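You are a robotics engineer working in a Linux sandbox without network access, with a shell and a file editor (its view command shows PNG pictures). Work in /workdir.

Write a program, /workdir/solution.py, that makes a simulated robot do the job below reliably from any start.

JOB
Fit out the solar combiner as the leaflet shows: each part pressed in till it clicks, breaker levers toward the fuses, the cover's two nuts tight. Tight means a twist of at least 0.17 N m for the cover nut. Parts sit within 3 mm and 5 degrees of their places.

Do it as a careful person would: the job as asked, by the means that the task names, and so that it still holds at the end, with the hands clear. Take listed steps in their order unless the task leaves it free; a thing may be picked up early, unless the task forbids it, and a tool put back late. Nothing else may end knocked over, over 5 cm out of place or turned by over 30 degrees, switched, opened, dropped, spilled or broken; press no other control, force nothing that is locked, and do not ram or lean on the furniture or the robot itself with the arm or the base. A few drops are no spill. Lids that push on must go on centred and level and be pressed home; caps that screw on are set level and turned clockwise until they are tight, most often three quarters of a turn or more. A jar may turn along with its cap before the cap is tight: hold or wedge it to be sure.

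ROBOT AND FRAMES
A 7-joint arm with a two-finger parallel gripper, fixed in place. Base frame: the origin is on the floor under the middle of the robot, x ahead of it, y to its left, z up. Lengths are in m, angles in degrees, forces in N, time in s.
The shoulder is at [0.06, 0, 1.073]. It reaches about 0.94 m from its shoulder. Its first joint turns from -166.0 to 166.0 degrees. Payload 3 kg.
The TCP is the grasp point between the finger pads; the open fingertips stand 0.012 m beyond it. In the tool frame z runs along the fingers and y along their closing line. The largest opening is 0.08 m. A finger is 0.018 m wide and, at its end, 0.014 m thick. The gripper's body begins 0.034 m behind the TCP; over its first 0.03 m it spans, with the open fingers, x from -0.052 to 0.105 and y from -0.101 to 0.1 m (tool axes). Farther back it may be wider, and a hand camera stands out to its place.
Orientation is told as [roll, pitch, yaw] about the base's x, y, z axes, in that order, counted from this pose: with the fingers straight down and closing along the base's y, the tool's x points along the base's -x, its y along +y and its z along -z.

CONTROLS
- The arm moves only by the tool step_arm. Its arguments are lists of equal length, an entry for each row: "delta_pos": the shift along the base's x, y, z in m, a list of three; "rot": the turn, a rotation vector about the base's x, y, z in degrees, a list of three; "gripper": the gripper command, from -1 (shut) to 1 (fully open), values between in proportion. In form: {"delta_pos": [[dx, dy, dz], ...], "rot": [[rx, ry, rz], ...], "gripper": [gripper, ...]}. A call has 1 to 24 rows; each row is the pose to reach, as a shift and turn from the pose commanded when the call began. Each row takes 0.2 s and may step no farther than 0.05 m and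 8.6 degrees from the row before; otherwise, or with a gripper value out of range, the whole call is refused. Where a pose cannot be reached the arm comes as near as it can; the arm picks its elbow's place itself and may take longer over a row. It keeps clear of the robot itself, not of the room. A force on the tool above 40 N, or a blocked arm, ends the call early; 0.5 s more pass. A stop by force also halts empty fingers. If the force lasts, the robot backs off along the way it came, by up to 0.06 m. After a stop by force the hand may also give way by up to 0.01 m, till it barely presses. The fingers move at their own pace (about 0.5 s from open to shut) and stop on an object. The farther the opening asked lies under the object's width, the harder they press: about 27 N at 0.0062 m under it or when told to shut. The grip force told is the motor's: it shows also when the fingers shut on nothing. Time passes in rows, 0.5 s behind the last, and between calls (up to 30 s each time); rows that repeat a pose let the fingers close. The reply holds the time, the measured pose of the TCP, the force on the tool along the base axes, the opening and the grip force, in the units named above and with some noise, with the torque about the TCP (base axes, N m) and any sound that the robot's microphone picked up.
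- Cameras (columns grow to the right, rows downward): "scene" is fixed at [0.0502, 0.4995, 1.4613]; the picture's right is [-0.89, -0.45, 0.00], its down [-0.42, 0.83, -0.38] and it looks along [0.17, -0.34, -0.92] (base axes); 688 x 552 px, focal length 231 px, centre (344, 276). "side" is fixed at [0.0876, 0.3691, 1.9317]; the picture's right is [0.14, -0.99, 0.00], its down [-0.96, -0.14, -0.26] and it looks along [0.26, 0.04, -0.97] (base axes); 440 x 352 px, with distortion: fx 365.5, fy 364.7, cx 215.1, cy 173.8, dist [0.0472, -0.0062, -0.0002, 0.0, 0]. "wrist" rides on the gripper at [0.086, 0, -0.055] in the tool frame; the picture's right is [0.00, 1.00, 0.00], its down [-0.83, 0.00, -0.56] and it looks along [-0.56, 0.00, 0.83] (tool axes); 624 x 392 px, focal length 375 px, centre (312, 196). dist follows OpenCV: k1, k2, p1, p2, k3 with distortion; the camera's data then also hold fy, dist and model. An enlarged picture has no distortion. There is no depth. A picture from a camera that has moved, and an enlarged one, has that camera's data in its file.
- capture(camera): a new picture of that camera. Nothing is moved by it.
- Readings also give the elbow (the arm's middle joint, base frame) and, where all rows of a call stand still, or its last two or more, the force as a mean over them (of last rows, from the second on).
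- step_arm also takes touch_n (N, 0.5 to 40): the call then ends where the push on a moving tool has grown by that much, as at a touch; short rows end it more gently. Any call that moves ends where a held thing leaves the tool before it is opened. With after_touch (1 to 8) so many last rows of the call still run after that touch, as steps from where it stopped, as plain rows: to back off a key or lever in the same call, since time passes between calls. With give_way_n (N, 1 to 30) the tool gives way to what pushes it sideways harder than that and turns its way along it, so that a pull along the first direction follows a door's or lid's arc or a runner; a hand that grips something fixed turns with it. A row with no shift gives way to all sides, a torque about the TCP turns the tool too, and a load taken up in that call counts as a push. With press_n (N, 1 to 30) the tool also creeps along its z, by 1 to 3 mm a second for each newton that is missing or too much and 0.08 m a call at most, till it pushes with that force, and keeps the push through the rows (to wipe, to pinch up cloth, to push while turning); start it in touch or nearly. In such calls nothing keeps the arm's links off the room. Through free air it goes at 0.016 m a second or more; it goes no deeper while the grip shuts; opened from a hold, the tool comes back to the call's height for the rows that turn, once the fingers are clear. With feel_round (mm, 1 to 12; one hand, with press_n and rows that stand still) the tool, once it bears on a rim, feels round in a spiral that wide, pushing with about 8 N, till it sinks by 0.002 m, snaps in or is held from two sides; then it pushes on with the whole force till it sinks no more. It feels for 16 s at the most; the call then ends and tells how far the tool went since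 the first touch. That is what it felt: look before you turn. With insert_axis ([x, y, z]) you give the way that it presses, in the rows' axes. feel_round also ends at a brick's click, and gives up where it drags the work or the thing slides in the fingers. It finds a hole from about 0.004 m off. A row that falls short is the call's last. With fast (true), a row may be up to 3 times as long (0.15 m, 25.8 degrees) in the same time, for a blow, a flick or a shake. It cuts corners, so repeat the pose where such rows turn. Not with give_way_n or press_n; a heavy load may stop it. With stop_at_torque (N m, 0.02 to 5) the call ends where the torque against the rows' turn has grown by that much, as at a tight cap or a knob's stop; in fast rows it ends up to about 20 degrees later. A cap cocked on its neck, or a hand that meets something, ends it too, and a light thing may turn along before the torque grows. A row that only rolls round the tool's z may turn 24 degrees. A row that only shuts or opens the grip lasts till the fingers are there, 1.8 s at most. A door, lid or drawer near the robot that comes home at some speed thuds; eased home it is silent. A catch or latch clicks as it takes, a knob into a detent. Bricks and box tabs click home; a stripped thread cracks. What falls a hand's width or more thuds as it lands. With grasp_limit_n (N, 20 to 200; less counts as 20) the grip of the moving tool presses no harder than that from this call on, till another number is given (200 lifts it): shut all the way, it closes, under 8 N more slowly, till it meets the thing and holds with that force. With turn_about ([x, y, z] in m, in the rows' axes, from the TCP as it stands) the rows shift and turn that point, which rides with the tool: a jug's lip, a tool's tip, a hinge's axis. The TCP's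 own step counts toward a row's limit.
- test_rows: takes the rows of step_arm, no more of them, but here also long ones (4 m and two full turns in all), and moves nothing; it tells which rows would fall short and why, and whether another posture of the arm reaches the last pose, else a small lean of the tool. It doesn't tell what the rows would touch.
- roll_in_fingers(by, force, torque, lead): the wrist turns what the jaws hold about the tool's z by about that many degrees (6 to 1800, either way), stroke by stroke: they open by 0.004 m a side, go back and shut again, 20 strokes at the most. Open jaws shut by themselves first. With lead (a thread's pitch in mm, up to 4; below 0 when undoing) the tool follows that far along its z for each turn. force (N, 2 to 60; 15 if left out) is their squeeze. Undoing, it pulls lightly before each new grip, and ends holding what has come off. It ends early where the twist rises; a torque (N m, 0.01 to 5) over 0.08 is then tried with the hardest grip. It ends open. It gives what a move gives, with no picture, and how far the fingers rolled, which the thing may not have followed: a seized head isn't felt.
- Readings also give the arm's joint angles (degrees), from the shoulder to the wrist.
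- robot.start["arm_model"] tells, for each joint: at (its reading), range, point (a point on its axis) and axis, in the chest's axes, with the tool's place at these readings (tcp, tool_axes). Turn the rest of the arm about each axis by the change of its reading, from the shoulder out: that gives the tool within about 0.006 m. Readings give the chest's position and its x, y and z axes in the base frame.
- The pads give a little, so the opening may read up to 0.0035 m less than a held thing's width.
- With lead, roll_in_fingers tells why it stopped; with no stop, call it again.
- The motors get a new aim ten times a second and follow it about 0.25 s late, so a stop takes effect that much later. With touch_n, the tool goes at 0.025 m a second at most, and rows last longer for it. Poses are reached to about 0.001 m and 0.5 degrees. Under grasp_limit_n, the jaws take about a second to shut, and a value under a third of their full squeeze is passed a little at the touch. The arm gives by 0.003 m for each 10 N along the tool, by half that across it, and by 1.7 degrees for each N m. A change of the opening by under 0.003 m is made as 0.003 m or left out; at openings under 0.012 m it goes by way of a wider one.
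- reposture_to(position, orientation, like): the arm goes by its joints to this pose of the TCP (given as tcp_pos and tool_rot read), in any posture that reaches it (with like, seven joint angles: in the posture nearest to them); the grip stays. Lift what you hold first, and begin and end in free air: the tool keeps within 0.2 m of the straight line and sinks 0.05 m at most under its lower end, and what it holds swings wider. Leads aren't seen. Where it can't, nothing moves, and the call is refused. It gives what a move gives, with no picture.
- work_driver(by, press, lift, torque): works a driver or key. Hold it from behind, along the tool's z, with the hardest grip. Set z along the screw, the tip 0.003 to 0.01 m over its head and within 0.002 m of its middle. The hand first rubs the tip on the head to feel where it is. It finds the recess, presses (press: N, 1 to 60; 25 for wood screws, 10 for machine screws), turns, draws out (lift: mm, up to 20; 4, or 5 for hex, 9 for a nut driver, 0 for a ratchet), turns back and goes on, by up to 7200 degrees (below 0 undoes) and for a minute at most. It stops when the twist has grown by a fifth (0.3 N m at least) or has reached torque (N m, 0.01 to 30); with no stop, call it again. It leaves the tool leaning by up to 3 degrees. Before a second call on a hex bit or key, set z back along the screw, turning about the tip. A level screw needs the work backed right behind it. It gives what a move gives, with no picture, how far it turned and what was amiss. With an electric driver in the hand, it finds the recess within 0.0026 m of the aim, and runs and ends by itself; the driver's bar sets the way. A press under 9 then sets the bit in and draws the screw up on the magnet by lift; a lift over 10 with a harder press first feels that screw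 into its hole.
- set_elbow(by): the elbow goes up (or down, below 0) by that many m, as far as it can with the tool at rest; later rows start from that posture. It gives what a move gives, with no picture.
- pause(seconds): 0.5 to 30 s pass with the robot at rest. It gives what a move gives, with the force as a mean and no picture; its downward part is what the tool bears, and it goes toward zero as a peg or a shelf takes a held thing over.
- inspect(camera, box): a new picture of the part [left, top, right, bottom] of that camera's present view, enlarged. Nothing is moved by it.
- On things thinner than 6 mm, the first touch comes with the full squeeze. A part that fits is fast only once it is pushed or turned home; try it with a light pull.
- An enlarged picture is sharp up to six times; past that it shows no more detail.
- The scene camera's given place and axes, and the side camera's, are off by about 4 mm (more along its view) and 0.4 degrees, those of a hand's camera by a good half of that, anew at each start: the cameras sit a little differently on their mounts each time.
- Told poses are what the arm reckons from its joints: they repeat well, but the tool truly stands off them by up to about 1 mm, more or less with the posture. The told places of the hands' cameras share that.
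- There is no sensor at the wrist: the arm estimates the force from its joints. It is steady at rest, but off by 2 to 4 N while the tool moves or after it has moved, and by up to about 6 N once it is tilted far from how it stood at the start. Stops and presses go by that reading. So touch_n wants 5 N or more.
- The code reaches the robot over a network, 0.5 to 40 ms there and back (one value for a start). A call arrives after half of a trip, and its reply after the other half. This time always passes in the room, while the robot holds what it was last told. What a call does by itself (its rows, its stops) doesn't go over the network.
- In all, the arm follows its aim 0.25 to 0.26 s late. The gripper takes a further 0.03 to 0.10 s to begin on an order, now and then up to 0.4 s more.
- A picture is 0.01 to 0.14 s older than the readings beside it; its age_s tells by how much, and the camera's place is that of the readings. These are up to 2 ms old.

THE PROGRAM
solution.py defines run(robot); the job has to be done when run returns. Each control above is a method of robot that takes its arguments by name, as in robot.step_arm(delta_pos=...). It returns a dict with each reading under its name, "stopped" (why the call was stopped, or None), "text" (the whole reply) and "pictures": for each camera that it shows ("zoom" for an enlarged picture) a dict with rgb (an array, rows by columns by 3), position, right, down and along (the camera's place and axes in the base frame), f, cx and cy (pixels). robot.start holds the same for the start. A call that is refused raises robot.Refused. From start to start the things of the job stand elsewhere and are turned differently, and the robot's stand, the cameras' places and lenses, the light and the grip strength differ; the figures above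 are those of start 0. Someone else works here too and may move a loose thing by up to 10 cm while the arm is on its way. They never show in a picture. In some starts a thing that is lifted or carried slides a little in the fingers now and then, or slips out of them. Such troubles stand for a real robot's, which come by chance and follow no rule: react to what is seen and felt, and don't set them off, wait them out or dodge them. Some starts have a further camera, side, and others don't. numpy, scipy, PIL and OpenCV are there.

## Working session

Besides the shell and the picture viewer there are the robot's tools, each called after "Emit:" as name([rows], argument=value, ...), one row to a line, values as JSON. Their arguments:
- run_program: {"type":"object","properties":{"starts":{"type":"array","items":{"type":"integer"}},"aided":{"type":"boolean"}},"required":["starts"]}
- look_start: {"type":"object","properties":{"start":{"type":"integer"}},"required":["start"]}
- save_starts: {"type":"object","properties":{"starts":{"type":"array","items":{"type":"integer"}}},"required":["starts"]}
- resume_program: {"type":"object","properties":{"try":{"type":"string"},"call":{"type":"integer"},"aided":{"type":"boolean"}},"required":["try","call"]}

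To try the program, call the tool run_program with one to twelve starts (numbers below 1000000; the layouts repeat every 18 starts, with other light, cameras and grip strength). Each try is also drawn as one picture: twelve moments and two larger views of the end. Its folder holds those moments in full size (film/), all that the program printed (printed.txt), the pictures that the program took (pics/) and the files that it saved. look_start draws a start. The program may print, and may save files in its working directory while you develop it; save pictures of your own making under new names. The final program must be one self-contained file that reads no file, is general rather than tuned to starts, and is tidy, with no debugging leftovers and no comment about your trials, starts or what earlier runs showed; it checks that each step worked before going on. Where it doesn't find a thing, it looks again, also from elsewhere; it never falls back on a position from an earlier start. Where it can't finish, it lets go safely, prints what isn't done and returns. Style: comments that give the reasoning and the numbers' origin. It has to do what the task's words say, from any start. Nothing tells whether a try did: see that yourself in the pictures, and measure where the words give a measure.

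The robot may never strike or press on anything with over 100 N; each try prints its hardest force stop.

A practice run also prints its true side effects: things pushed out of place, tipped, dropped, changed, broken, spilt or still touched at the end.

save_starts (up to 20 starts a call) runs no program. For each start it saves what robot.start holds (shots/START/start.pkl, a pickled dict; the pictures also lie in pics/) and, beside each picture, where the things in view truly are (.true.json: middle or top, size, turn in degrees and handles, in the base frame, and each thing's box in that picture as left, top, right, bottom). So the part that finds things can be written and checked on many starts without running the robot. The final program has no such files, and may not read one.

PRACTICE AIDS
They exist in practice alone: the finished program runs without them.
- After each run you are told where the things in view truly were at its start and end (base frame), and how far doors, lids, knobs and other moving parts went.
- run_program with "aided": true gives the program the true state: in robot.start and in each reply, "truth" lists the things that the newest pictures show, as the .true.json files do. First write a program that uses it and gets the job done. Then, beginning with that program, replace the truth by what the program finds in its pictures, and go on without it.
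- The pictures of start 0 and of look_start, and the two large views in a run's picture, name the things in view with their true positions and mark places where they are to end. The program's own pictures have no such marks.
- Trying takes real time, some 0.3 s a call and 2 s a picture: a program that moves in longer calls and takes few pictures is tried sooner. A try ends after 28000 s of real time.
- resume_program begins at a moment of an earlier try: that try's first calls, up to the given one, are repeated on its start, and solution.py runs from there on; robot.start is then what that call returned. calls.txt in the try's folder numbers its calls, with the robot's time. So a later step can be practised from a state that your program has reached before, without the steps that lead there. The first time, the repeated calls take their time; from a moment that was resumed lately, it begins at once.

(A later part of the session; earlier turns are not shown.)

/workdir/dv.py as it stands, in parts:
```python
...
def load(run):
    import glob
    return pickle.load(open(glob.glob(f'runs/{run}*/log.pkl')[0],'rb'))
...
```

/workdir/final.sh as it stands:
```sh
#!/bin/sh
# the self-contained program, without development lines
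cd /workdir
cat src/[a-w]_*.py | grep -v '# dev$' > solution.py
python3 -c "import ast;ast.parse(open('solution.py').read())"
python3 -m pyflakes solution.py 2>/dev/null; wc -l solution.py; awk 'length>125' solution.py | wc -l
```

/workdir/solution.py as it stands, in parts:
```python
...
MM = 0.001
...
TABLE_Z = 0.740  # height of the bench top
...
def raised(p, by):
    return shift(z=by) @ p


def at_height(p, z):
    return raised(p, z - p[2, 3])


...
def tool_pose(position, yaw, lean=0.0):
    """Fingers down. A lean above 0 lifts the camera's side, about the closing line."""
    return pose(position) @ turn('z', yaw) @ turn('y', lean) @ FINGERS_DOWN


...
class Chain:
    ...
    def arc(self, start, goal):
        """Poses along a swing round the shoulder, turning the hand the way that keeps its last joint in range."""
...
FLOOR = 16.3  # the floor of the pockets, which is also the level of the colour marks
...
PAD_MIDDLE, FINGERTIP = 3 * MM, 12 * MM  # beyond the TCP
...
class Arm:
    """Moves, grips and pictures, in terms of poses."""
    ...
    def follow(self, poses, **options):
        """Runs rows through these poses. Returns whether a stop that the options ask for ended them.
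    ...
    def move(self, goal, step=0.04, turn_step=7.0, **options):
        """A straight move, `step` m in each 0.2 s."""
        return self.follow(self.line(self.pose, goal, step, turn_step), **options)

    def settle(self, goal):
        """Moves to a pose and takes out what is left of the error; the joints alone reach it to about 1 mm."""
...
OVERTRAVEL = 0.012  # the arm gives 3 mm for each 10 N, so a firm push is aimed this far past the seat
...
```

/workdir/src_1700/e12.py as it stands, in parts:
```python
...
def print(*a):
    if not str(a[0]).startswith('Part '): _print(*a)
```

Emit:
run_program(starts=[2024,2025,2026,2027,2028,2029,2030,2031,2032,2033,2034,2035], aided=false)

```text
start 2024: the program ran to its end; ended at 1106 s after 513 calls; force stops 0; side effects: none; picture: runs/052_start2024/film.png
truly, at the start (base frame, m): clear cover middle [0.644, 0.235, 0.787], turned -31.0 degrees; blue string fuse middle [0.008, 0.592, 0.755], turned -44.0 degrees; yellow string fuse middle [0.037, 0.564, 0.755], turned -44.0 degrees; yellow string fuse middle [0.094, 0.508, 0.755], turned -44.0 degrees; blue string fuse middle [0.065, 0.536, 0.755], turned -44.0 degrees; fuse guard middle [0.092, 0.821, 0.766], turned 111.0 degrees; red surge plug middle [0.245, 0.759, 0.749], turned 71.0 degrees; circuit breaker middle [0.402, 0.173, 0.777], turned -57.0 degrees; green surge plug middle [-0.069, 0.709, 0.749], turned -5.0 degrees; circuit breaker middle [0.485, 0.122, 0.777], turned -41.0 degrees; red surge plug middle [0.406, 0.595, 0.749], turned -64.0 degrees; circuit breaker middle [0.524, 0.059, 0.777], turned -49.0 degrees; comb bar middle [0.192, 0.665, 0.746], turned -106.0 degrees; cover nut middle [0.285, 0.639,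 0.752], turned -5.0 degrees; cover nut middle [0.076, 0.707, 0.752], turned -36.0 degrees; fuse board middle [0.07, 0.532, 0.749], turned -44.0 degrees
truly, at the end (base frame, m): clear cover middle [0.357, 0.436, 0.814], turned -45.0 degrees; blue string fuse middle [0.355, 0.365, 0.767], turned -45.0 degrees; yellow string fuse middle [0.332, 0.387, 0.767], turned -45.0 degrees; yellow string fuse middle [0.309, 0.41, 0.767], turned -45.0 degrees; blue string fuse middle [0.287, 0.433, 0.767], turned -45.0 degrees; fuse guard middle [0.32, 0.398, 0.772], turned 135.0 degrees; red surge plug middle [0.368, 0.48, 0.783], turned 135.0 degrees; circuit breaker middle [0.402, 0.446, 0.793], turned -45.0 degrees; green surge plug middle [0.354, 0.495, 0.783], turned -45.0 degrees; circuit breaker middle [0.418, 0.431, 0.793], turned -45.0 degrees; red surge plug middle [0.338, 0.511, 0.783], turned 135.0 degrees; circuit breaker middle [0.433, 0.416, 0.793], turned -45.0 degrees; comb bar middle [0.439, 0.453, 0.813], turned -45.0 degrees; cover nut middle [0.284, 0.508, 0.852], turned -172.0 degrees; cover nut middle [0.43, 0.362, 0.852], turned -54.0 degrees; leaflet middle [0.528, 0.686, 0.873], turned -46.0 degrees
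Part 7 (comb bar): the fingers missed the comb bar.
Part 7 (comb bar): the comb bar is not where it was.
The combiner is fitted out.

start 2025: the program ran to its end; ended at 1144 s after 520 calls; force stops 1, the hardest at 40 N; side effects: none; picture: runs/052_start2025/film.png
truly, at the start (base frame, m): clear cover middle [0.672, -0.192, 0.787], turned -96.0 degrees; blue string fuse middle [0.532, 0.51, 0.755], turned -93.0 degrees; yellow string fuse middle [0.53, 0.47, 0.755], turned -93.0 degrees; yellow string fuse middle [0.526, 0.39, 0.755], turned -93.0 degrees; blue string fuse middle [0.528, 0.43, 0.755], turned -93.0 degrees; fuse guard middle [0.767, 0.315, 0.766], turned 93.0 degrees; red surge plug middle [0.44, 0.515, 0.749], turned 177.0 degrees; circuit breaker middle [0.454, -0.054, 0.777], turned -121.0 degrees; green surge plug middle [0.62, 0.485, 0.749], turned -108.0 degrees; circuit breaker middle [0.458, -0.119, 0.777], turned -98.0 degrees; red surge plug middle [0.618, 0.298, 0.749], turned -8.0 degrees; circuit breaker middle [0.479, -0.166, 0.777], turned -83.0 degrees; comb bar middle [0.468, 0.104, 0.746], turned 60.0 degrees; cover nut middle [0.449, 0.205, 0.752], turned 40.0 degrees; cover nut middle [0.754, 0.46, 0.752], turned 137.0 degrees
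truly, at the end (base frame, m): clear cover middle [0.61, 0.106, 0.814], turned -90.0 degrees; blue string fuse middle [0.558, 0.153, 0.767], turned -90.0 degrees; yellow string fuse middle [0.559, 0.121, 0.767], turned -90.0 degrees; yellow string fuse middle [0.558, 0.089, 0.767], turned -90.0 degrees; blue string fuse middle [0.559, 0.057, 0.767], turned -90.0 degrees; fuse guard middle [0.558, 0.105, 0.772], turned 90.0 degrees; red surge plug middle [0.65, 0.129, 0.783], turned 90.0 degrees; circuit breaker middle [0.65, 0.06, 0.793], turned -90.0 degrees; green surge plug middle [0.65, 0.15, 0.783], turned -90.0 degrees; circuit breaker middle [0.65, 0.038, 0.793], turned -89.0 degrees; red surge plug middle [0.65, 0.172, 0.783], turned 90.0 degrees; circuit breaker middle [0.65, 0.081, 0.793], turned -90.0 degrees; comb bar middle [0.681, 0.06, 0.813], turned -89.0 degrees; cover nut middle [0.61, 0.208, 0.852], turned 159.0 degrees; cover nut middle [0.61, 0.002, 0.852], turned 135.0 degrees; leaflet middle [0.932, 0.05, 0.873], turned -91.0 degrees
Part 12 (fuse guard): the fingers missed the fuse guard.
The combiner is fitted out.

start 2026: the program ran to its end; ended at 1025 s after 465 calls; force stops 0; side effects: none; picture: runs/052_start2026/film.png
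truly, at the start (base frame, m): clear cover middle [0.799, 0.334, 0.787], turned 46.0 degrees; blue string fuse middle [0.157, 0.66, 0.755], turned -58.0 degrees; yellow string fuse middle [0.178, 0.626, 0.755], turned -58.0 degrees; yellow string fuse middle [0.22, 0.558, 0.755], turned -58.0 degrees; blue string fuse middle [0.199, 0.592, 0.755], turned -58.0 degrees; fuse guard middle [0.361, 0.764, 0.766], turned 148.0 degrees; red surge plug middle [0.339, 0.645, 0.749], turned -91.0 degrees; circuit breaker middle [0.479, 0.243, 0.777], turned -83.0 degrees; green surge plug middle [0.023, 0.716, 0.749], turned -82.0 degrees; circuit breaker middle [0.561, 0.214, 0.777], turned -67.0 degrees; red surge plug middle [0.093, 0.831, 0.749], turned 110.0 degrees; circuit breaker middle [0.647, 0.169, 0.777], turned -57.0 degrees; comb bar middle [0.565, 0.571, 0.746], turned 128.0 degrees; cover nut middle [0.664, 0.496, 0.752], turned -105.0 degrees; cover nut middle [0.307, 0.389, 0.752], turned 119.0 degrees; fuse board middle [0.202, 0.587, 0.749], turned -58.0 degrees
truly, at the end (base frame, m): clear cover middle [0.464, 0.471, 0.814], turned 135.0 degrees; blue string fuse middle [0.461, 0.4, 0.767], turned -45.0 degrees; yellow string fuse middle [0.438, 0.423, 0.767], turned -45.0 degrees; yellow string fuse middle [0.416, 0.445, 0.767], turned -45.0 degrees; blue string fuse middle [0.393, 0.468, 0.767], turned -45.0 degrees; fuse guard middle [0.426, 0.433, 0.772], turned 135.0 degrees; red surge plug middle [0.444, 0.546, 0.783], turned 135.0 degrees; circuit breaker middle [0.539, 0.451, 0.793], turned -45.0 degrees; green surge plug middle [0.46, 0.53, 0.783], turned 135.0 degrees; circuit breaker middle [0.524, 0.466, 0.793], turned -45.0 degrees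; red surge plug middle [0.475, 0.515, 0.783], turned -45.0 degrees; circuit breaker middle [0.508, 0.482, 0.793], turned -45.0 degrees; comb bar middle [0.546, 0.488, 0.813], turned 135.0 degrees; cover nut middle [0.536, 0.397, 0.852], turned -154.0 degrees; leaflet middle [0.65, 0.746, 0.873], turned -45.0 degrees
The combiner is fitted out.

start 2027: the program ran to its end; ended at 1187 s after 554 calls; force stops 0; side effects: none; picture: runs/052_start2027/film.png
truly, at the start (base frame, m): clear cover middle [0.676, -0.212, 0.787], turned 77.0 degrees; blue string fuse middle [0.549, 0.483, 0.755], turned -87.0 degrees; yellow string fuse middle [0.551, 0.443, 0.755], turned -87.0 degrees; yellow string fuse middle [0.556, 0.363, 0.755], turned -87.0 degrees; blue string fuse middle [0.553, 0.403, 0.755], turned -87.0 degrees; fuse guard middle [0.799, 0.414, 0.766], turned -133.0 degrees; red surge plug middle [0.458, 0.531, 0.749], turned 139.0 degrees; circuit breaker middle [0.451, -0.072, 0.777], turned -90.0 degrees; green surge plug middle [0.644, 0.584, 0.749], turned -102.0 degrees; circuit breaker middle [0.472, -0.189, 0.777], turned -89.0 degrees; red surge plug middle [0.665, 0.329, 0.749], turned -179.0 degrees; circuit breaker middle [0.479, -0.234, 0.777], turned -83.0 degrees; comb bar middle [0.749, 0.278, 0.746], turned 11.0 degrees; cover nut middle [0.451, 0.459, 0.752], turned 170.0 degrees; cover nut middle [0.481, 0.402, 0.752], turned -77.0 degrees
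truly, at the end (base frame, m): clear cover middle [0.61, 0.105, 0.814], turned 90.0 degrees; blue string fuse middle [0.559, 0.153, 0.767], turned -90.0 degrees; yellow string fuse middle [0.558, 0.121, 0.767], turned -90.0 degrees; yellow string fuse middle [0.558, 0.089, 0.767], turned -90.0 degrees; blue string fuse middle [0.559, 0.057, 0.767], turned -90.0 degrees; fuse guard middle [0.558, 0.105, 0.772], turned -90.0 degrees; red surge plug middle [0.65, 0.129, 0.783], turned 90.0 degrees; circuit breaker middle [0.65, 0.038, 0.793], turned -90.0 degrees; green surge plug middle [0.65, 0.15, 0.783], turned -90.0 degrees; circuit breaker middle [0.65, 0.081, 0.793], turned -90.0 degrees; red surge plug middle [0.65, 0.171, 0.784], turned 90.0 degrees; circuit breaker middle [0.65, 0.059, 0.793], turned -90.0 degrees; comb bar middle [0.681, 0.06, 0.813], turned -90.0 degrees; cover nut middle [0.61, 0.002, 0.852], turned 172.0 degrees; cover nut middle [0.61, 0.208, 0.852], turned 74.0 degrees; leaflet middle [0.919, 0.101, 0.873], turned -91.0 degrees
Part 3 (red plug): the part slipped out of the fingers.
Part 4 (breaker): the part slipped out of the fingers.
The combiner is fitted out.

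start 2028: the program ran to its end; ended at 1250 s after 573 calls; force stops 2, the hardest at 40 N; side effects: none; picture: runs/052_start2028/film.png
truly, at the start (base frame, m): clear cover middle [0.593, 0.437, 0.787], turned 49.0 degrees; blue string fuse middle [0.02, 0.772, 0.755], turned -45.0 degrees; yellow string fuse middle [0.049, 0.743, 0.755], turned -45.0 degrees; yellow string fuse middle [0.105, 0.687, 0.755], turned -45.0 degrees; blue string fuse middle [0.077, 0.715, 0.755], turned -45.0 degrees; fuse guard middle [0.198, 0.852, 0.766], turned 141.0 degrees; red surge plug middle [0.259, 0.752, 0.749], turned -136.0 degrees; circuit breaker middle [0.355, 0.371, 0.777], turned -57.0 degrees; green surge plug middle [-0.007, 0.681, 0.749], turned -135.0 degrees; circuit breaker middle [0.398, 0.338, 0.777], turned -27.0 degrees; red surge plug middle [-0.081, 0.731, 0.749], turned -135.0 degrees; circuit breaker middle [0.519, 0.249, 0.777], turned -46.0 degrees; comb bar middle [0.193, 0.448, 0.746], turned -87.0 degrees; cover nut middle [0.098, 0.806, 0.752], turned 141.0 degrees; cover nut middle [0.405, 0.749, 0.752], turned 131.0 degrees; fuse board middle [0.081, 0.711, 0.749], turned -45.0 degrees
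truly, at the end (base frame, m): clear cover middle [0.357, 0.577, 0.814], turned 135.0 degrees; blue string fuse middle [0.287, 0.574, 0.767], turned -45.0 degrees; yellow string fuse middle [0.332, 0.529, 0.767], turned -45.0 degrees; yellow string fuse middle [0.31, 0.551, 0.767], turned -45.0 degrees; blue string fuse middle [0.354, 0.506, 0.767], turned -45.0 degrees; fuse guard middle [0.32, 0.54, 0.772], turned 135.0 degrees; red surge plug middle [0.338, 0.652, 0.783], turned 135.0 degrees; circuit breaker middle [0.433, 0.557, 0.793], turned -45.0 degrees; green surge plug middle [0.354, 0.636, 0.783], turned 135.0 degrees; circuit breaker middle [0.402, 0.588, 0.793], turned -45.0 degrees; red surge plug middle [0.369, 0.622, 0.783], turned 135.0 degrees; circuit breaker middle [0.418, 0.572, 0.793], turned -45.0 degrees; comb bar middle [0.439, 0.594, 0.813], turned -46.0 degrees; cover nut middle [0.284, 0.649, 0.852], turned 177.0 degrees; cover nut middle [0.43, 0.503, 0.852], turned 90.0 degrees; leaflet middle [0.622, 0.8, 0.873], turned -45.0 degrees
Part 4 (breaker): the part slipped out of the fingers.
Part 7 (comb bar): the part slipped out of the fingers.
The combiner is fitted out.

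start 2029: the program ran to its end; ended at 1179 s after 552 calls; force stops 0; side effects: none; picture: runs/052_start2029/film.png
truly, at the start (base frame, m): clear cover middle [0.739, 0.308, 0.787], turned -138.0 degrees; blue string fuse middle [0.141, 0.649, 0.755], turned -33.0 degrees; yellow string fuse middle [0.175, 0.627, 0.755], turned -33.0 degrees; yellow string fuse middle [0.242, 0.584, 0.755], turned -33.0 degrees; blue string fuse middle [0.208, 0.606, 0.755], turned -33.0 degrees; fuse guard middle [0.469, 0.674, 0.766], turned -136.0 degrees; red surge plug middle [0.374, 0.707, 0.749], turned 117.0 degrees; circuit breaker middle [0.526, 0.22, 0.777], turned -26.0 degrees; green surge plug middle [0.296, 0.664, 0.749], turned 131.0 degrees; circuit breaker middle [0.571, 0.193, 0.777], turned -41.0 degrees; red surge plug middle [0.293, 0.443, 0.749], turned 143.0 degrees; circuit breaker middle [0.759, 0.112, 0.777], turned -40.0 degrees; comb bar middle [0.216, 0.76, 0.746], turned 87.0 degrees; cover nut middle [0.582, 0.622, 0.752], turned -173.0 degrees; cover nut middle [0.432, 0.292, 0.752], turned 82.0 degrees
truly, at the end (base frame, m): clear cover middle [0.499, 0.435, 0.814], turned -45.0 degrees; blue string fuse middle [0.495, 0.364, 0.767], turned -45.0 degrees; yellow string fuse middle [0.451, 0.41, 0.767], turned -45.0 degrees; yellow string fuse middle [0.474, 0.387, 0.767], turned -45.0 degrees; blue string fuse middle [0.428, 0.432, 0.767], turned -45.0 degrees; fuse guard middle [0.462, 0.398, 0.772], turned 135.0 degrees; red surge plug middle [0.51, 0.479, 0.783], turned 135.0 degrees; circuit breaker middle [0.544, 0.446, 0.793], turned -45.0 degrees; green surge plug middle [0.495, 0.495, 0.783],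 turned 135.0 degrees; circuit breaker middle [0.559, 0.431, 0.793], turned -45.0 degrees; red surge plug middle [0.479, 0.511, 0.783], turned -45.0 degrees; circuit breaker middle [0.574, 0.416, 0.793], turned -45.0 degrees; comb bar middle [0.581, 0.453, 0.813], turned 135.0 degrees; cover nut middle [0.426, 0.508, 0.852], turned -178.0 degrees; cover nut middle [0.571, 0.362, 0.852], turned 127.0 degrees; leaflet middle [0.819, 0.608, 0.873], turned -50.0 degrees
Part 7 (comb bar): the part slipped out of the fingers.
Part 14 (cover nut): the part slipped out of the fingers.
Part 15 (cover nut): the fingers missed the cover nut.
The combiner is fitted out.

start 2030: the program ran to its end; ended at 1085 s after 474 calls; force stops 0; side effects: none; picture: runs/052_start2030/film.png
truly, at the start (base frame, m): clear cover middle [0.758, 0.295, 0.787], turned -113.0 degrees; blue string fuse middle [0.013, 0.624, 0.755], turned -43.0 degrees; yellow string fuse middle [0.042, 0.597, 0.755], turned -43.0 degrees; yellow string fuse middle [0.101, 0.542, 0.755], turned -43.0 degrees; blue string fuse middle [0.071, 0.569, 0.755], turned -43.0 degrees; fuse guard middle [0.194, 0.646, 0.766], turned -66.0 degrees; red surge plug middle [0.372, 0.633, 0.749], turned 29.0 degrees; circuit breaker middle [0.439, 0.212, 0.777], turned -63.0 degrees; green surge plug middle [0.224, 0.825, 0.749], turned 80.0 degrees; circuit breaker middle [0.523, 0.184, 0.777], turned -19.0 degrees; red surge plug middle [0.025, 0.528, 0.749], turned 83.0 degrees; circuit breaker middle [0.527, 0.093, 0.777], turned -36.0 degrees; comb bar middle [0.056, 0.724, 0.746], turned 148.0 degrees; cover nut middle [0.533, 0.319, 0.752], turned -80.0 degrees; cover nut middle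 [-0.05, 0.78, 0.752], turned -131.0 degrees; fuse board middle [0.076, 0.565, 0.749], turned -43.0 degrees
truly, at the end (base frame, m): clear cover middle [0.357, 0.435, 0.814], turned -45.0 degrees; blue string fuse middle [0.355, 0.364, 0.767], turned -45.0 degrees; yellow string fuse middle [0.332, 0.387, 0.767], turned -45.0 degrees; yellow string fuse middle [0.309, 0.41, 0.767], turned -45.0 degrees; blue string fuse middle [0.287, 0.432, 0.767], turned -45.0 degrees; fuse guard middle [0.32, 0.398, 0.772], turned -45.0 degrees; red surge plug middle [0.338, 0.51, 0.783], turned 135.0 degrees; circuit breaker middle [0.402, 0.446, 0.793], turned -45.0 degrees; green surge plug middle [0.354, 0.495, 0.783], turned -45.0 degrees; circuit breaker middle [0.418, 0.431, 0.793], turned -45.0 degrees; red surge plug middle [0.369, 0.479, 0.783], turned -45.0 degrees; circuit breaker middle [0.433, 0.416, 0.793], turned -45.0 degrees; comb bar middle [0.439, 0.453, 0.813], turned -45.0 degrees; cover nut middle [0.284, 0.508, 0.852], turned -66.0 degrees; cover nut middle [0.43, 0.362, 0.852], turned -31.0 degrees; leaflet middle [0.563, 0.678, 0.873], turned -44.0 degrees
The combiner is fitted out.

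start 2031: the program ran to its end; ended at 1324 s after 578 calls; force stops 0; side effects: none; picture: runs/052_start2031/film.png
truly, at the start (base frame, m): clear cover middle [0.696, 0.301, 0.787], turned 145.0 degrees; blue string fuse middle [0.033, 0.782, 0.755], turned -59.0 degrees; yellow string fuse middle [0.054, 0.748, 0.755], turned -59.0 degrees; yellow string fuse middle [0.096, 0.68, 0.755], turned -59.0 degrees; blue string fuse middle [0.075, 0.714, 0.755], turned -59.0 degrees; fuse guard middle [0.265, 0.85, 0.766], turned -151.0 degrees; red surge plug middle [0.105, 0.511, 0.749], turned 108.0 degrees; circuit breaker middle [0.373, 0.287, 0.777], turned -44.0 degrees; green surge plug middle [0.293, 0.701, 0.749], turned -117.0 degrees; circuit breaker middle [0.415, 0.243, 0.777], turned -11.0 degrees; red surge plug middle [0.205, 0.735, 0.749], turned -143.0 degrees; circuit breaker middle [0.491, 0.157, 0.777], turned -75.0 degrees; comb bar middle [0.271, 0.363, 0.746], turned 153.0 degrees; cover nut middle [0.446, 0.625, 0.752], turned -46.0 degrees; cover nut middle [0.225, 0.425, 0.752], turned -139.0 degrees
truly, at the end (base frame, m): clear cover middle [0.357, 0.506, 0.814], turned 135.0 degrees; blue string fuse middle [0.287, 0.503, 0.767], turned -45.0 degrees; yellow string fuse middle [0.332, 0.458, 0.767], turned -45.0 degrees; yellow string fuse middle [0.309, 0.481, 0.767], turned -45.0 degrees; blue string fuse middle [0.355, 0.435, 0.767], turned -45.0 degrees; fuse guard middle [0.32, 0.469, 0.772], turned 135.0 degrees; red surge plug middle [0.338, 0.581, 0.783], turned 135.0 degrees; circuit breaker middle [0.402, 0.517, 0.793], turned -45.0 degrees; green surge plug middle [0.354, 0.565, 0.783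], turned 135.0 degrees; circuit breaker middle [0.418, 0.502, 0.793], turned -45.0 degrees; red surge plug middle [0.369, 0.551, 0.783], turned 135.0 degrees; circuit breaker middle [0.433, 0.486, 0.793], turned -45.0 degrees; comb bar middle [0.439, 0.524, 0.813], turned 135.0 degrees; cover nut middle [0.43, 0.433, 0.852], turned -124.0 degrees; cover nut middle [0.284, 0.578, 0.852], turned -40.0 degrees; leaflet middle [0.572, 0.745, 0.873], turned -40.0 degrees
Part 2 (green plug): the part slipped out of the fingers.
The combiner is fitted out.

start 2032: the program ran to its end; ended at 1178 s after 549 calls; force stops 0; side effects: none; picture: runs/052_start2032/film.png
truly, at the start (base frame, m): clear cover middle [0.244, -0.649, 0.787], turned -127.0 degrees; blue string fuse middle [0.655, -0.011, 0.755], turned -137.0 degrees; yellow string fuse middle [0.626, -0.038, 0.755], turned -137.0 degrees; yellow string fuse middle [0.567, -0.092, 0.755], turned -137.0 degrees; blue string fuse middle [0.596, -0.065, 0.755], turned -137.0 degrees; fuse guard middle [0.741, -0.281, 0.766], turned 148.0 degrees; red surge plug middle [0.371, -0.2, 0.749], turned 160.0 degrees; circuit breaker middle [0.193, -0.409, 0.777], turned -153.0 degrees; green surge plug middle [0.804, -0.163, 0.749], turned -113.0 degrees; circuit breaker middle [0.157, -0.466, 0.777], turned -117.0 degrees; red surge plug middle [0.536, -0.008, 0.749], turned -52.0 degrees; circuit breaker middle [0.094, -0.534, 0.777], turned -143.0 degrees; comb bar middle [0.47, -0.082, 0.746], turned 153.0 degrees; cover nut middle [0.457, -0.161, 0.752], turned 116.0 degrees; cover nut middle [0.666, -0.399, 0.752], turned -177.0 degrees
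truly, at the end (base frame, m): clear cover middle [0.436, -0.357, 0.814], turned -135.0 degrees; blue string fuse middle [0.364, -0.354, 0.767], turned -135.0 degrees; yellow string fuse middle [0.41, -0.309, 0.767], turned -135.0 degrees; yellow string fuse middle [0.387, -0.332, 0.767], turned -135.0 degrees; blue string fuse middle [0.432, -0.287, 0.767], turned -135.0 degrees; fuse guard middle [0.398, -0.32, 0.772], turned -135.0 degrees; red surge plug middle [0.51, -0.338, 0.783], turned 45.0 degrees; circuit breaker middle [0.446, -0.402, 0.793], turned -135.0 degrees; green surge plug middle [0.495, -0.354, 0.783], turned -135.0 degrees; circuit breaker middle [0.431, -0.418, 0.793], turned -135.0 degrees; red surge plug middle [0.48, -0.369, 0.783], turned -135.0 degrees; circuit breaker middle [0.416, -0.433, 0.793], turned -135.0 degrees; comb bar middle [0.453, -0.439, 0.813], turned -135.0 degrees; cover nut middle [0.508, -0.284, 0.852], turned 161.0 degrees; cover nut middle [0.362, -0.43, 0.852], turned -67.0 degrees; leaflet middle [0.61, -0.673, 0.873], turned -134.0 degrees
Part 3 (red plug): the part slipped out of the fingers.
Part 3 (red plug): the part slipped out of the fingers.
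The combiner is fitted out.

start 2033: the program ran to its end; ended at 1081 s after 474 calls; force stops 0; side effects: none; picture: runs/052_start2033/film.png
truly, at the start (base frame, m): clear cover middle [0.73, 0.143, 0.787], turned 133.0 degrees; blue string fuse middle [0.189, 0.642, 0.755], turned -73.0 degrees; yellow string fuse middle [0.201, 0.604, 0.755], turned -73.0 degrees; yellow string fuse middle [0.224, 0.527, 0.755], turned -73.0 degrees; blue string fuse middle [0.212, 0.566, 0.755], turned -73.0 degrees; fuse guard middle [0.353, 0.7, 0.766], turned 156.0 degrees; red surge plug middle [0.094, 0.765, 0.749], turned 58.0 degrees; circuit breaker middle [0.495, 0.103, 0.777], turned -42.0 degrees; green surge plug middle [0.068, 0.719, 0.749], turned 139.0 degrees; circuit breaker middle [0.499, 0.193, 0.777], turned -51.0 degrees; red surge plug middle [0.103, 0.463, 0.749], turned 63.0 degrees; circuit breaker middle [0.59, 0.03, 0.777], turned -79.0 degrees; comb bar middle [0.423, 0.556, 0.746], turned -72.0 degrees; cover nut middle [0.263, 0.291, 0.752], turned -84.0 degrees; cover nut middle [0.278, 0.405, 0.752], turned 123.0 degrees; fuse board middle [0.214, 0.56, 0.749], turned -73.0 degrees
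truly, at the end (base frame, m): clear cover middle [0.427, 0.365, 0.814], turned 135.0 degrees; blue string fuse middle [0.425, 0.294, 0.767], turned -45.0 degrees; yellow string fuse middle [0.403, 0.317, 0.767], turned -45.0 degrees; yellow string fuse middle [0.38, 0.339, 0.767], turned -45.0 degrees; blue string fuse middle [0.358, 0.362, 0.767], turned -45.0 degrees; fuse guard middle [0.391, 0.327, 0.772], turned 135.0 degrees; red surge plug middle [0.439, 0.409, 0.783], turned 135.0 degrees; circuit breaker middle [0.488, 0.36, 0.793], turned -45.0 degrees; green surge plug middle [0.424, 0.425, 0.783], turned 136.0 degrees; circuit breaker middle [0.473, 0.375, 0.793], turned -45.0 degrees; red surge plug middle [0.409, 0.44, 0.783], turned -45.0 degrees; circuit breaker middle [0.503, 0.345, 0.793], turned -45.0 degrees; comb bar middle [0.51, 0.382, 0.813], turned -44.0 degrees; cover nut middle [0.355, 0.437, 0.852], turned 26.0 degrees; cover nut middle [0.501, 0.291, 0.852], turned 88.0 degrees; leaflet middle [0.673, 0.57, 0.873], turned -57.0 degrees
The combiner is fitted out.

start 2034: the program ran to its end; ended at 1054 s after 472 calls; force stops 0; side effects: none; picture: runs/052_start2034/film.png
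truly, at the start (base frame, m): clear cover middle [0.718, 0.274, 0.787], turned -38.0 degrees; blue string fuse middle [0.072, 0.58, 0.755], turned -35.0 degrees; yellow string fuse middle [0.105, 0.557, 0.755], turned -35.0 degrees; yellow string fuse middle [0.171, 0.511, 0.755], turned -35.0 degrees; blue string fuse middle [0.138, 0.534, 0.755], turned -35.0 degrees; fuse guard middle [0.32, 0.74, 0.766], turned -67.0 degrees; red surge plug middle [0.183, 0.636, 0.749], turned 110.0 degrees; circuit breaker middle [0.51, 0.239, 0.777], turned -34.0 degrees; green surge plug middle [0.474, 0.635, 0.749], turned 36.0 degrees; circuit breaker middle [0.561, 0.146, 0.777], turned -44.0 degrees; red surge plug middle [0.037, 0.753, 0.749], turned 72.0 degrees; circuit breaker middle [0.649, 0.09, 0.777], turned -37.0 degrees; comb bar middle [0.539, 0.555, 0.746], turned 95.0 degrees; cover nut middle [0.238, 0.675, 0.752], turned -97.0 degrees; cover nut middle [0.601, 0.498, 0.752], turned -116.0 degrees
truly, at the end (base frame, m): clear cover middle [0.428, 0.436, 0.814], turned -45.0 degrees; blue string fuse middle [0.425, 0.364, 0.767], turned -45.0 degrees; yellow string fuse middle [0.38, 0.41, 0.767], turned -45.0 degrees; yellow string fuse middle [0.403, 0.387, 0.767], turned -45.0 degrees; blue string fuse middle [0.358, 0.433, 0.767], turned -45.0 degrees; fuse guard middle [0.391, 0.398, 0.772], turned -45.0 degrees; red surge plug middle [0.409, 0.51, 0.783], turned 135.0 degrees; circuit breaker middle [0.473, 0.446, 0.793], turned -45.0 degrees; green surge plug middle [0.424, 0.495, 0.783], turned -45.0 degrees; circuit breaker middle [0.488, 0.431, 0.793], turned -45.0 degrees; red surge plug middle [0.439, 0.48, 0.783], turned 135.0 degrees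; circuit breaker middle [0.503, 0.416, 0.793], turned -45.0 degrees; comb bar middle [0.51, 0.453, 0.813], turned 135.0 degrees; cover nut middle [0.355, 0.508, 0.852], turned 62.0 degrees; cover nut middle [0.501, 0.362, 0.852], turned -173.0 degrees; leaflet middle [0.624, 0.722, 0.873], turned -42.0 degrees
Part 1 (red plug): the part slipped out of the fingers.
The combiner is fitted out.

start 2035: the program ran to its end; ended at 1413 s after 605 calls; force stops 0; side effects: none; picture: runs/052_start2035/film.png
truly, at the start (base frame, m): clear cover middle [0.682, 0.246, 0.787], turned -50.0 degrees; blue string fuse middle [0.046, 0.644, 0.755], turned -47.0 degrees; yellow string fuse middle [0.073, 0.615, 0.755], turned -47.0 degrees; yellow string fuse middle [0.128, 0.556, 0.755], turned -47.0 degrees; blue string fuse middle [0.101, 0.585, 0.755], turned -47.0 degrees; fuse guard middle [0.143, 0.804, 0.766], turned -147.0 degrees; red surge plug middle [0.237, 0.59, 0.749], turned 156.0 degrees; circuit breaker middle [0.475, 0.218, 0.777], turned -70.0 degrees; green surge plug middle [0.385, 0.649, 0.749], turned -79.0 degrees; circuit breaker middle [0.488, 0.121, 0.777], turned -20.0 degrees; red surge plug middle [0.178, 0.391, 0.749], turned -163.0 degrees; circuit breaker middle [0.567, 0.102, 0.777], turned -57.0 degrees; comb bar middle [0.507, 0.532, 0.746], turned 78.0 degrees; cover nut middle [0.382, 0.745, 0.752], turned 136.0 degrees; cover nut middle [0.355, 0.226, 0.752], turned 127.0 degrees
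truly, at the end (base frame, m): clear cover middle [0.393, 0.4, 0.814], turned -45.0 degrees; blue string fuse middle [0.322, 0.397, 0.767], turned -45.0 degrees; yellow string fuse middle [0.367, 0.352, 0.767], turned -45.0 degrees; yellow string fuse middle [0.345, 0.374, 0.767], turned -45.0 degrees; blue string fuse middle [0.39, 0.329, 0.767], turned -45.0 degrees; fuse guard middle [0.356, 0.363, 0.772], turned 135.0 degrees; red surge plug middle [0.374, 0.475, 0.783], turned 135.0 degrees; circuit breaker middle [0.438, 0.411, 0.793], turned -45.0 degrees; green surge plug middle [0.389, 0.46, 0.783], turned 135.0 degrees; circuit breaker middle [0.453, 0.396, 0.793], turned -45.0 degrees; red surge plug middle [0.404, 0.445, 0.783], turned 135.0 degrees; circuit breaker middle [0.468, 0.38, 0.793], turned -45.0 degrees; comb bar middle [0.475, 0.418, 0.813], turned -46.0 degrees; cover nut middle [0.465, 0.327, 0.852], turned 166.0 degrees; cover nut middle [0.32, 0.472, 0.852], turned 84.0 degrees; leaflet middle [0.671, 0.615, 0.873], turned -45.0 degrees
Part 3 (red plug): the part slipped out of the fingers.
Part 7 (comb bar): the fingers missed the comb bar.
Part 15 (cover nut): the part slipped out of the fingers.
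The combiner is fitted out.
```

```bash
cd /workdir && cat runs/049_start*/printed.txt runs/050_start*/printed.txt runs/052_start*/printed.txt | sed -E 's/^Part [0-9]+ \([a-z ]+\): //; s/(red plug|green plug|comb bar|cover nut|fuse guard|clear cover|breaker)/X/' | sort | uniq -c; echo tries with slips: $(grep -l slipped runs/049_start*/printed.txt runs/050_start*/printed.txt runs/052_start*/printed.txt | wc -l); grep -c roll_in runs/052_start*/calls.txt | tr '\n' ' '; python3 - <<'E'
import glob,cv2,numpy as np
def fs(s): return sorted(glob.glob(f'runs/052_start{s}/pics/*_wrist.png'),key=lambda f:int(f.split('/')[-1].split('_')[0]))
a=fs(2026); print(a[-6:])
film=cv2.imread('runs/052_start2026/film.png')[600:]
row=np.hstack([cv2.resize(cv2.imread(f),(426,268)) for f in (a[-5],a[-2],a[-1])]); row=cv2.resize(row,(film.shape[1],268))
last=cv2.imread(sorted(glob.glob('runs/052_start2026/film/*'))[-1]); h,w=last.shape[:2]; print(h,w)
crop=cv2.resize(last[int(h*.3):int(h*.65),int(w*.35):int(w*.75)],(640,448),interpolation=cv2.INTER_CUBIC)
crop=np.hstack([np.clip(crop*1.6,0,255).astype(np.uint8),np.zeros((448,film.shape[1]-640,3),np.uint8)])
cv2.imwrite('v/p.png',np.vstack([row,film,crop]))
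E
```

```text
     36 The combiner is fitted out.
      3 the X does not lie as it seemed to.
      4 the X is not where it was.
      3 the fingers met something on the way to the X.
      6 the fingers missed the X.
      1 the hand stopped 17 mm and 1 degrees short.
     31 the part slipped out of the fingers.
tries with slips: 18
runs/052_start2024/calls.txt:8 runs/052_start2025/calls.txt:8 runs/052_start2026/calls.txt:8 runs/052_start2027/calls.txt:8 runs/052_start2028/calls.txt:8 runs/052_start2029/calls.txt:8 runs/052_start2030/calls.txt:8 runs/052_start2031/calls.txt:8 runs/052_start2032/calls.txt:8 runs/052_start2033/calls.txt:8 runs/052_start2034/calls.txt:8 runs/052_start2035/calls.txt:8 ['runs/052_start2026/pics/450_wrist.png', 'runs/052_start2026/pics/474_wrist.png', 'runs/052_start2026/pics/477_wrist.png', 'runs/052_start2026/pics/481_wrist.png', 'runs/052_start2026/pics/483_wrist.png', 'runs/052_start2026/pics/488_wrist.png']
400 640
```

View /workdir/v/p.png

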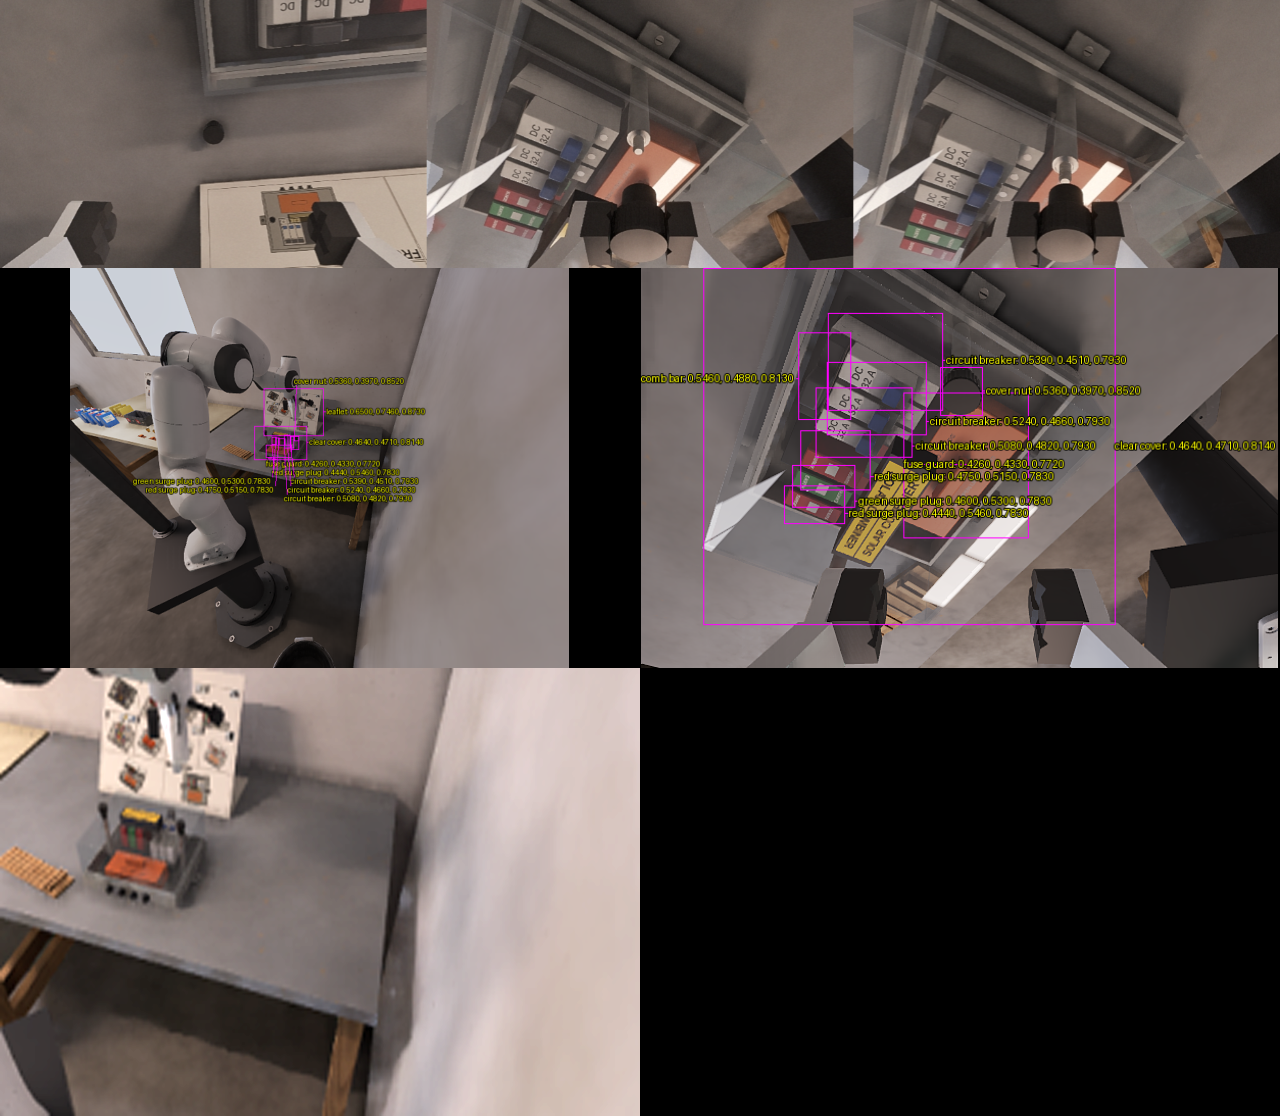

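```bash
cd /workdir && cp solution.py final_1700.py && python3 - <<'E'
import glob,cv2,numpy as np
fs=sorted(glob.glob('runs/052_start2027/pics/*_wrist.png'),key=lambda f:int(f.split('/')[-1].split('_')[0]))
for f in fs[-26:]:
    im=cv2.imread(f)[...,::-1].astype(float); r,g,b=im[100:390,200:420].reshape(-1,3).T
    print(f.split('/')[-1].split('_')[0], round(((r>1.5*g)&(g>1.25*b)&(r>50)).mean(),2), round(((r>1.6*b)&(g>1.5*b)&(r<1.4*g)&(r>50)).mean(),2),end=' | ')
E
echo; grep -E 'capture|inspect|roll' runs/052_start2027/calls.txt | tail -34 | tr '\n' ';'
cat > src/e13.py <<'E'

def run(robot):
    arm=Arm(robot)
    def plugs():
        r=robot.capture(camera='wrist'); print([(t['centre'],t.get('tilt')) for t in r['truth'] if 'plug' in t['name']])
    arm.move(at_height(arm.pose,1.02))
    tool=tool_pose((0.650,0.1718,TABLE_Z+(FLOOR+54)*MM+FINGERTIP),90)
    arm.opening=0.0
    arm.follow(arm.chain.arc(arm.pose,raised(tool,0.12))); arm.settle(raised(tool,0.02)); plugs()
    arm.clicked=False
    arm.move(raised(tool,-OVERTRAVEL),0.002,touch_n=30); print('down',round((arm.pose-tool)[2,3]/MM,1),arm.load[0],'clicked',arm.clicked,'pop',arm.popped)
    arm.move(raised(tool,0.05),0.015); plugs()
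E
./build.sh src/x_dev.py src/e13.py
```

```text
463 0.03 0.02 | 473 0.27 0.0 | 475 0.46 0.0 | 479 0.49 0.0 | 481 0.45 0.0 | 483 0.45 0.0 | 489 0.29 0.0 | 491 0.39 0.0 | 495 0.81 0.0 | 498 0.82 0.01 | 503 0.83 0.0 | 512 0.0 0.05 | 514 0.0 0.19 | 518 0.0 0.18 | 520 0.02 0.21 | 525 0.02 0.21 | 535 0.0 0.0 | 537 0.0 0.02 | 541 0.0 0.0 | 544 0.02 0.0 | 549 0.01 0.0 | 575 0.0 0.0 | 577 0.0 0.0 | 581 0.0 0.0 | 583 0.0 0.0 | 585 0.0 0.0 | 
419 720.0 s capture;428 732.9 s capture;430 738.1 s capture;434 745.3 s capture;436 748.5 s capture;438 749.9 s capture;444 758.9 s capture;446 762.0 s capture;450 768.5 s capture;452 774.1 s capture;457 777.5 s capture;466 791.5 s capture;468 796.0 s capture;472 801.7 s capture;474 806.2 s capture;479 809.4 s capture;488 820.3 s capture;490 824.6 s capture;494 830.8 s capture;497 839.0 s capture;502 842.1 s capture;508 886.0 s roll_in_fingers;512 941.8 s roll_in_fingers;515 981.6 s roll_in_fingers;519 999.9 s roll_in_fingers;525 1008.5 s capture;527 1012.3 s capture;531 1018.0 s capture;533 1022.7 s capture;535 1023.9 s capture;538 1067.2 s roll_in_fingers;542 1123.4 s roll_in_fingers;545 1163.2 s roll_in_fingers;548 1180.7 s roll_in_fingers;
```

Emit:
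resume_program(try="052_start2027", call=465, aided=true)

```text
start 2027: the program ran to its end; ended at 804 s after 7 calls; force stops 0; side effects: none; picture: runs/053_start2027/film.png
truly, at the start (base frame, m): clear cover middle [0.676, -0.212, 0.787], turned 77.0 degrees; blue string fuse middle [0.549, 0.483, 0.755], turned -87.0 degrees; yellow string fuse middle [0.551, 0.443, 0.755], turned -87.0 degrees; yellow string fuse middle [0.556, 0.363, 0.755], turned -87.0 degrees; blue string fuse middle [0.553, 0.403, 0.755], turned -87.0 degrees; fuse guard middle [0.799, 0.414, 0.766], turned -133.0 degrees; red surge plug middle [0.458, 0.531, 0.749], turned 139.0 degrees; circuit breaker middle [0.451, -0.072, 0.777], turned -90.0 degrees; green surge plug middle [0.644, 0.584, 0.749], turned -102.0 degrees; circuit breaker middle [0.472, -0.189, 0.777], turned -89.0 degrees; red surge plug middle [0.665, 0.329, 0.749], turned -179.0 degrees; circuit breaker middle [0.479, -0.234, 0.777], turned -83.0 degrees; comb bar middle [0.749, 0.278, 0.746], turned 11.0 degrees; cover nut middle [0.451, 0.459, 0.752], turned 170.0 degrees; cover nut middle [0.481, 0.402, 0.752], turned -77.0 degrees
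truly, at the end (base frame, m): clear cover middle [0.676, -0.212, 0.787], turned 77.0 degrees; blue string fuse middle [0.559, 0.153, 0.767], turned -90.0 degrees; yellow string fuse middle [0.558, 0.121, 0.767], turned -90.0 degrees; yellow string fuse middle [0.558, 0.089, 0.767], turned -90.0 degrees; blue string fuse middle [0.559, 0.057, 0.767], turned -90.0 degrees; fuse guard middle [0.558, 0.105, 0.772], turned -90.0 degrees; red surge plug middle [0.65, 0.129, 0.783], turned 90.0 degrees; circuit breaker middle [0.65, 0.038, 0.793], turned -90.0 degrees; green surge plug middle [0.65, 0.15, 0.783], turned -90.0 degrees; circuit breaker middle [0.65, 0.081, 0.793], turned -90.0 degrees; red surge plug middle [0.65, 0.172, 0.783], turned 90.0 degrees; circuit breaker middle [0.65, 0.059, 0.793], turned -90.0 degrees; comb bar middle [0.681, 0.06, 0.813], turned -90.0 degrees; cover nut middle [0.451, 0.459, 0.752], turned 170.0 degrees; cover nut middle [0.481, 0.402, 0.752], turned -77.0 degrees; fuse board middle [0.554, 0.397, 0.749], turned -87.0 degrees
[([0.65, 0.129, 0.783], 1), ([0.65, 0.15, 0.783], 1), ([0.65, 0.171, 0.784], 1)]
down -0.3 [-10.4  -1.1  23.9] clicked False pop None
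[([0.65, 0.129, 0.783], 1), ([0.65, 0.15, 0.783], 1), ([0.65, 0.172, 0.783], 0)]
```

```bash
cd /workdir && ./final.sh && cmp solution.py runs/052_start2035/solution.py && cmp solution.py runs/049_start2000/solution.py && echo "solution.py is the tested file" && tail -20 solution.py
```

```text
2492 solution.py
0
solution.py is the tested file
        raise troubles[-1]


def run(robot):
    job, stop = Job(robot), None
    try:
        job.scout.begin(robot.start)
        while len(job.bench.fitted) < len(STEPS):
            job.do(STEPS[len(job.bench.fitted):])
    except Trouble as trouble:
        stop = trouble
    try:
        job.withdraw()
    except Trouble as trouble:
        print(f'The hand could not be got clear: {trouble}.')
    if stop:
        left = STEPS[len(job.bench.fitted) if job.bench else 0:]
        print(f'Stopped, as {stop}. Not done: {", ".join(step.kind.name for step in left)}.')
    else:
        print('The combiner is fitted out.')
```

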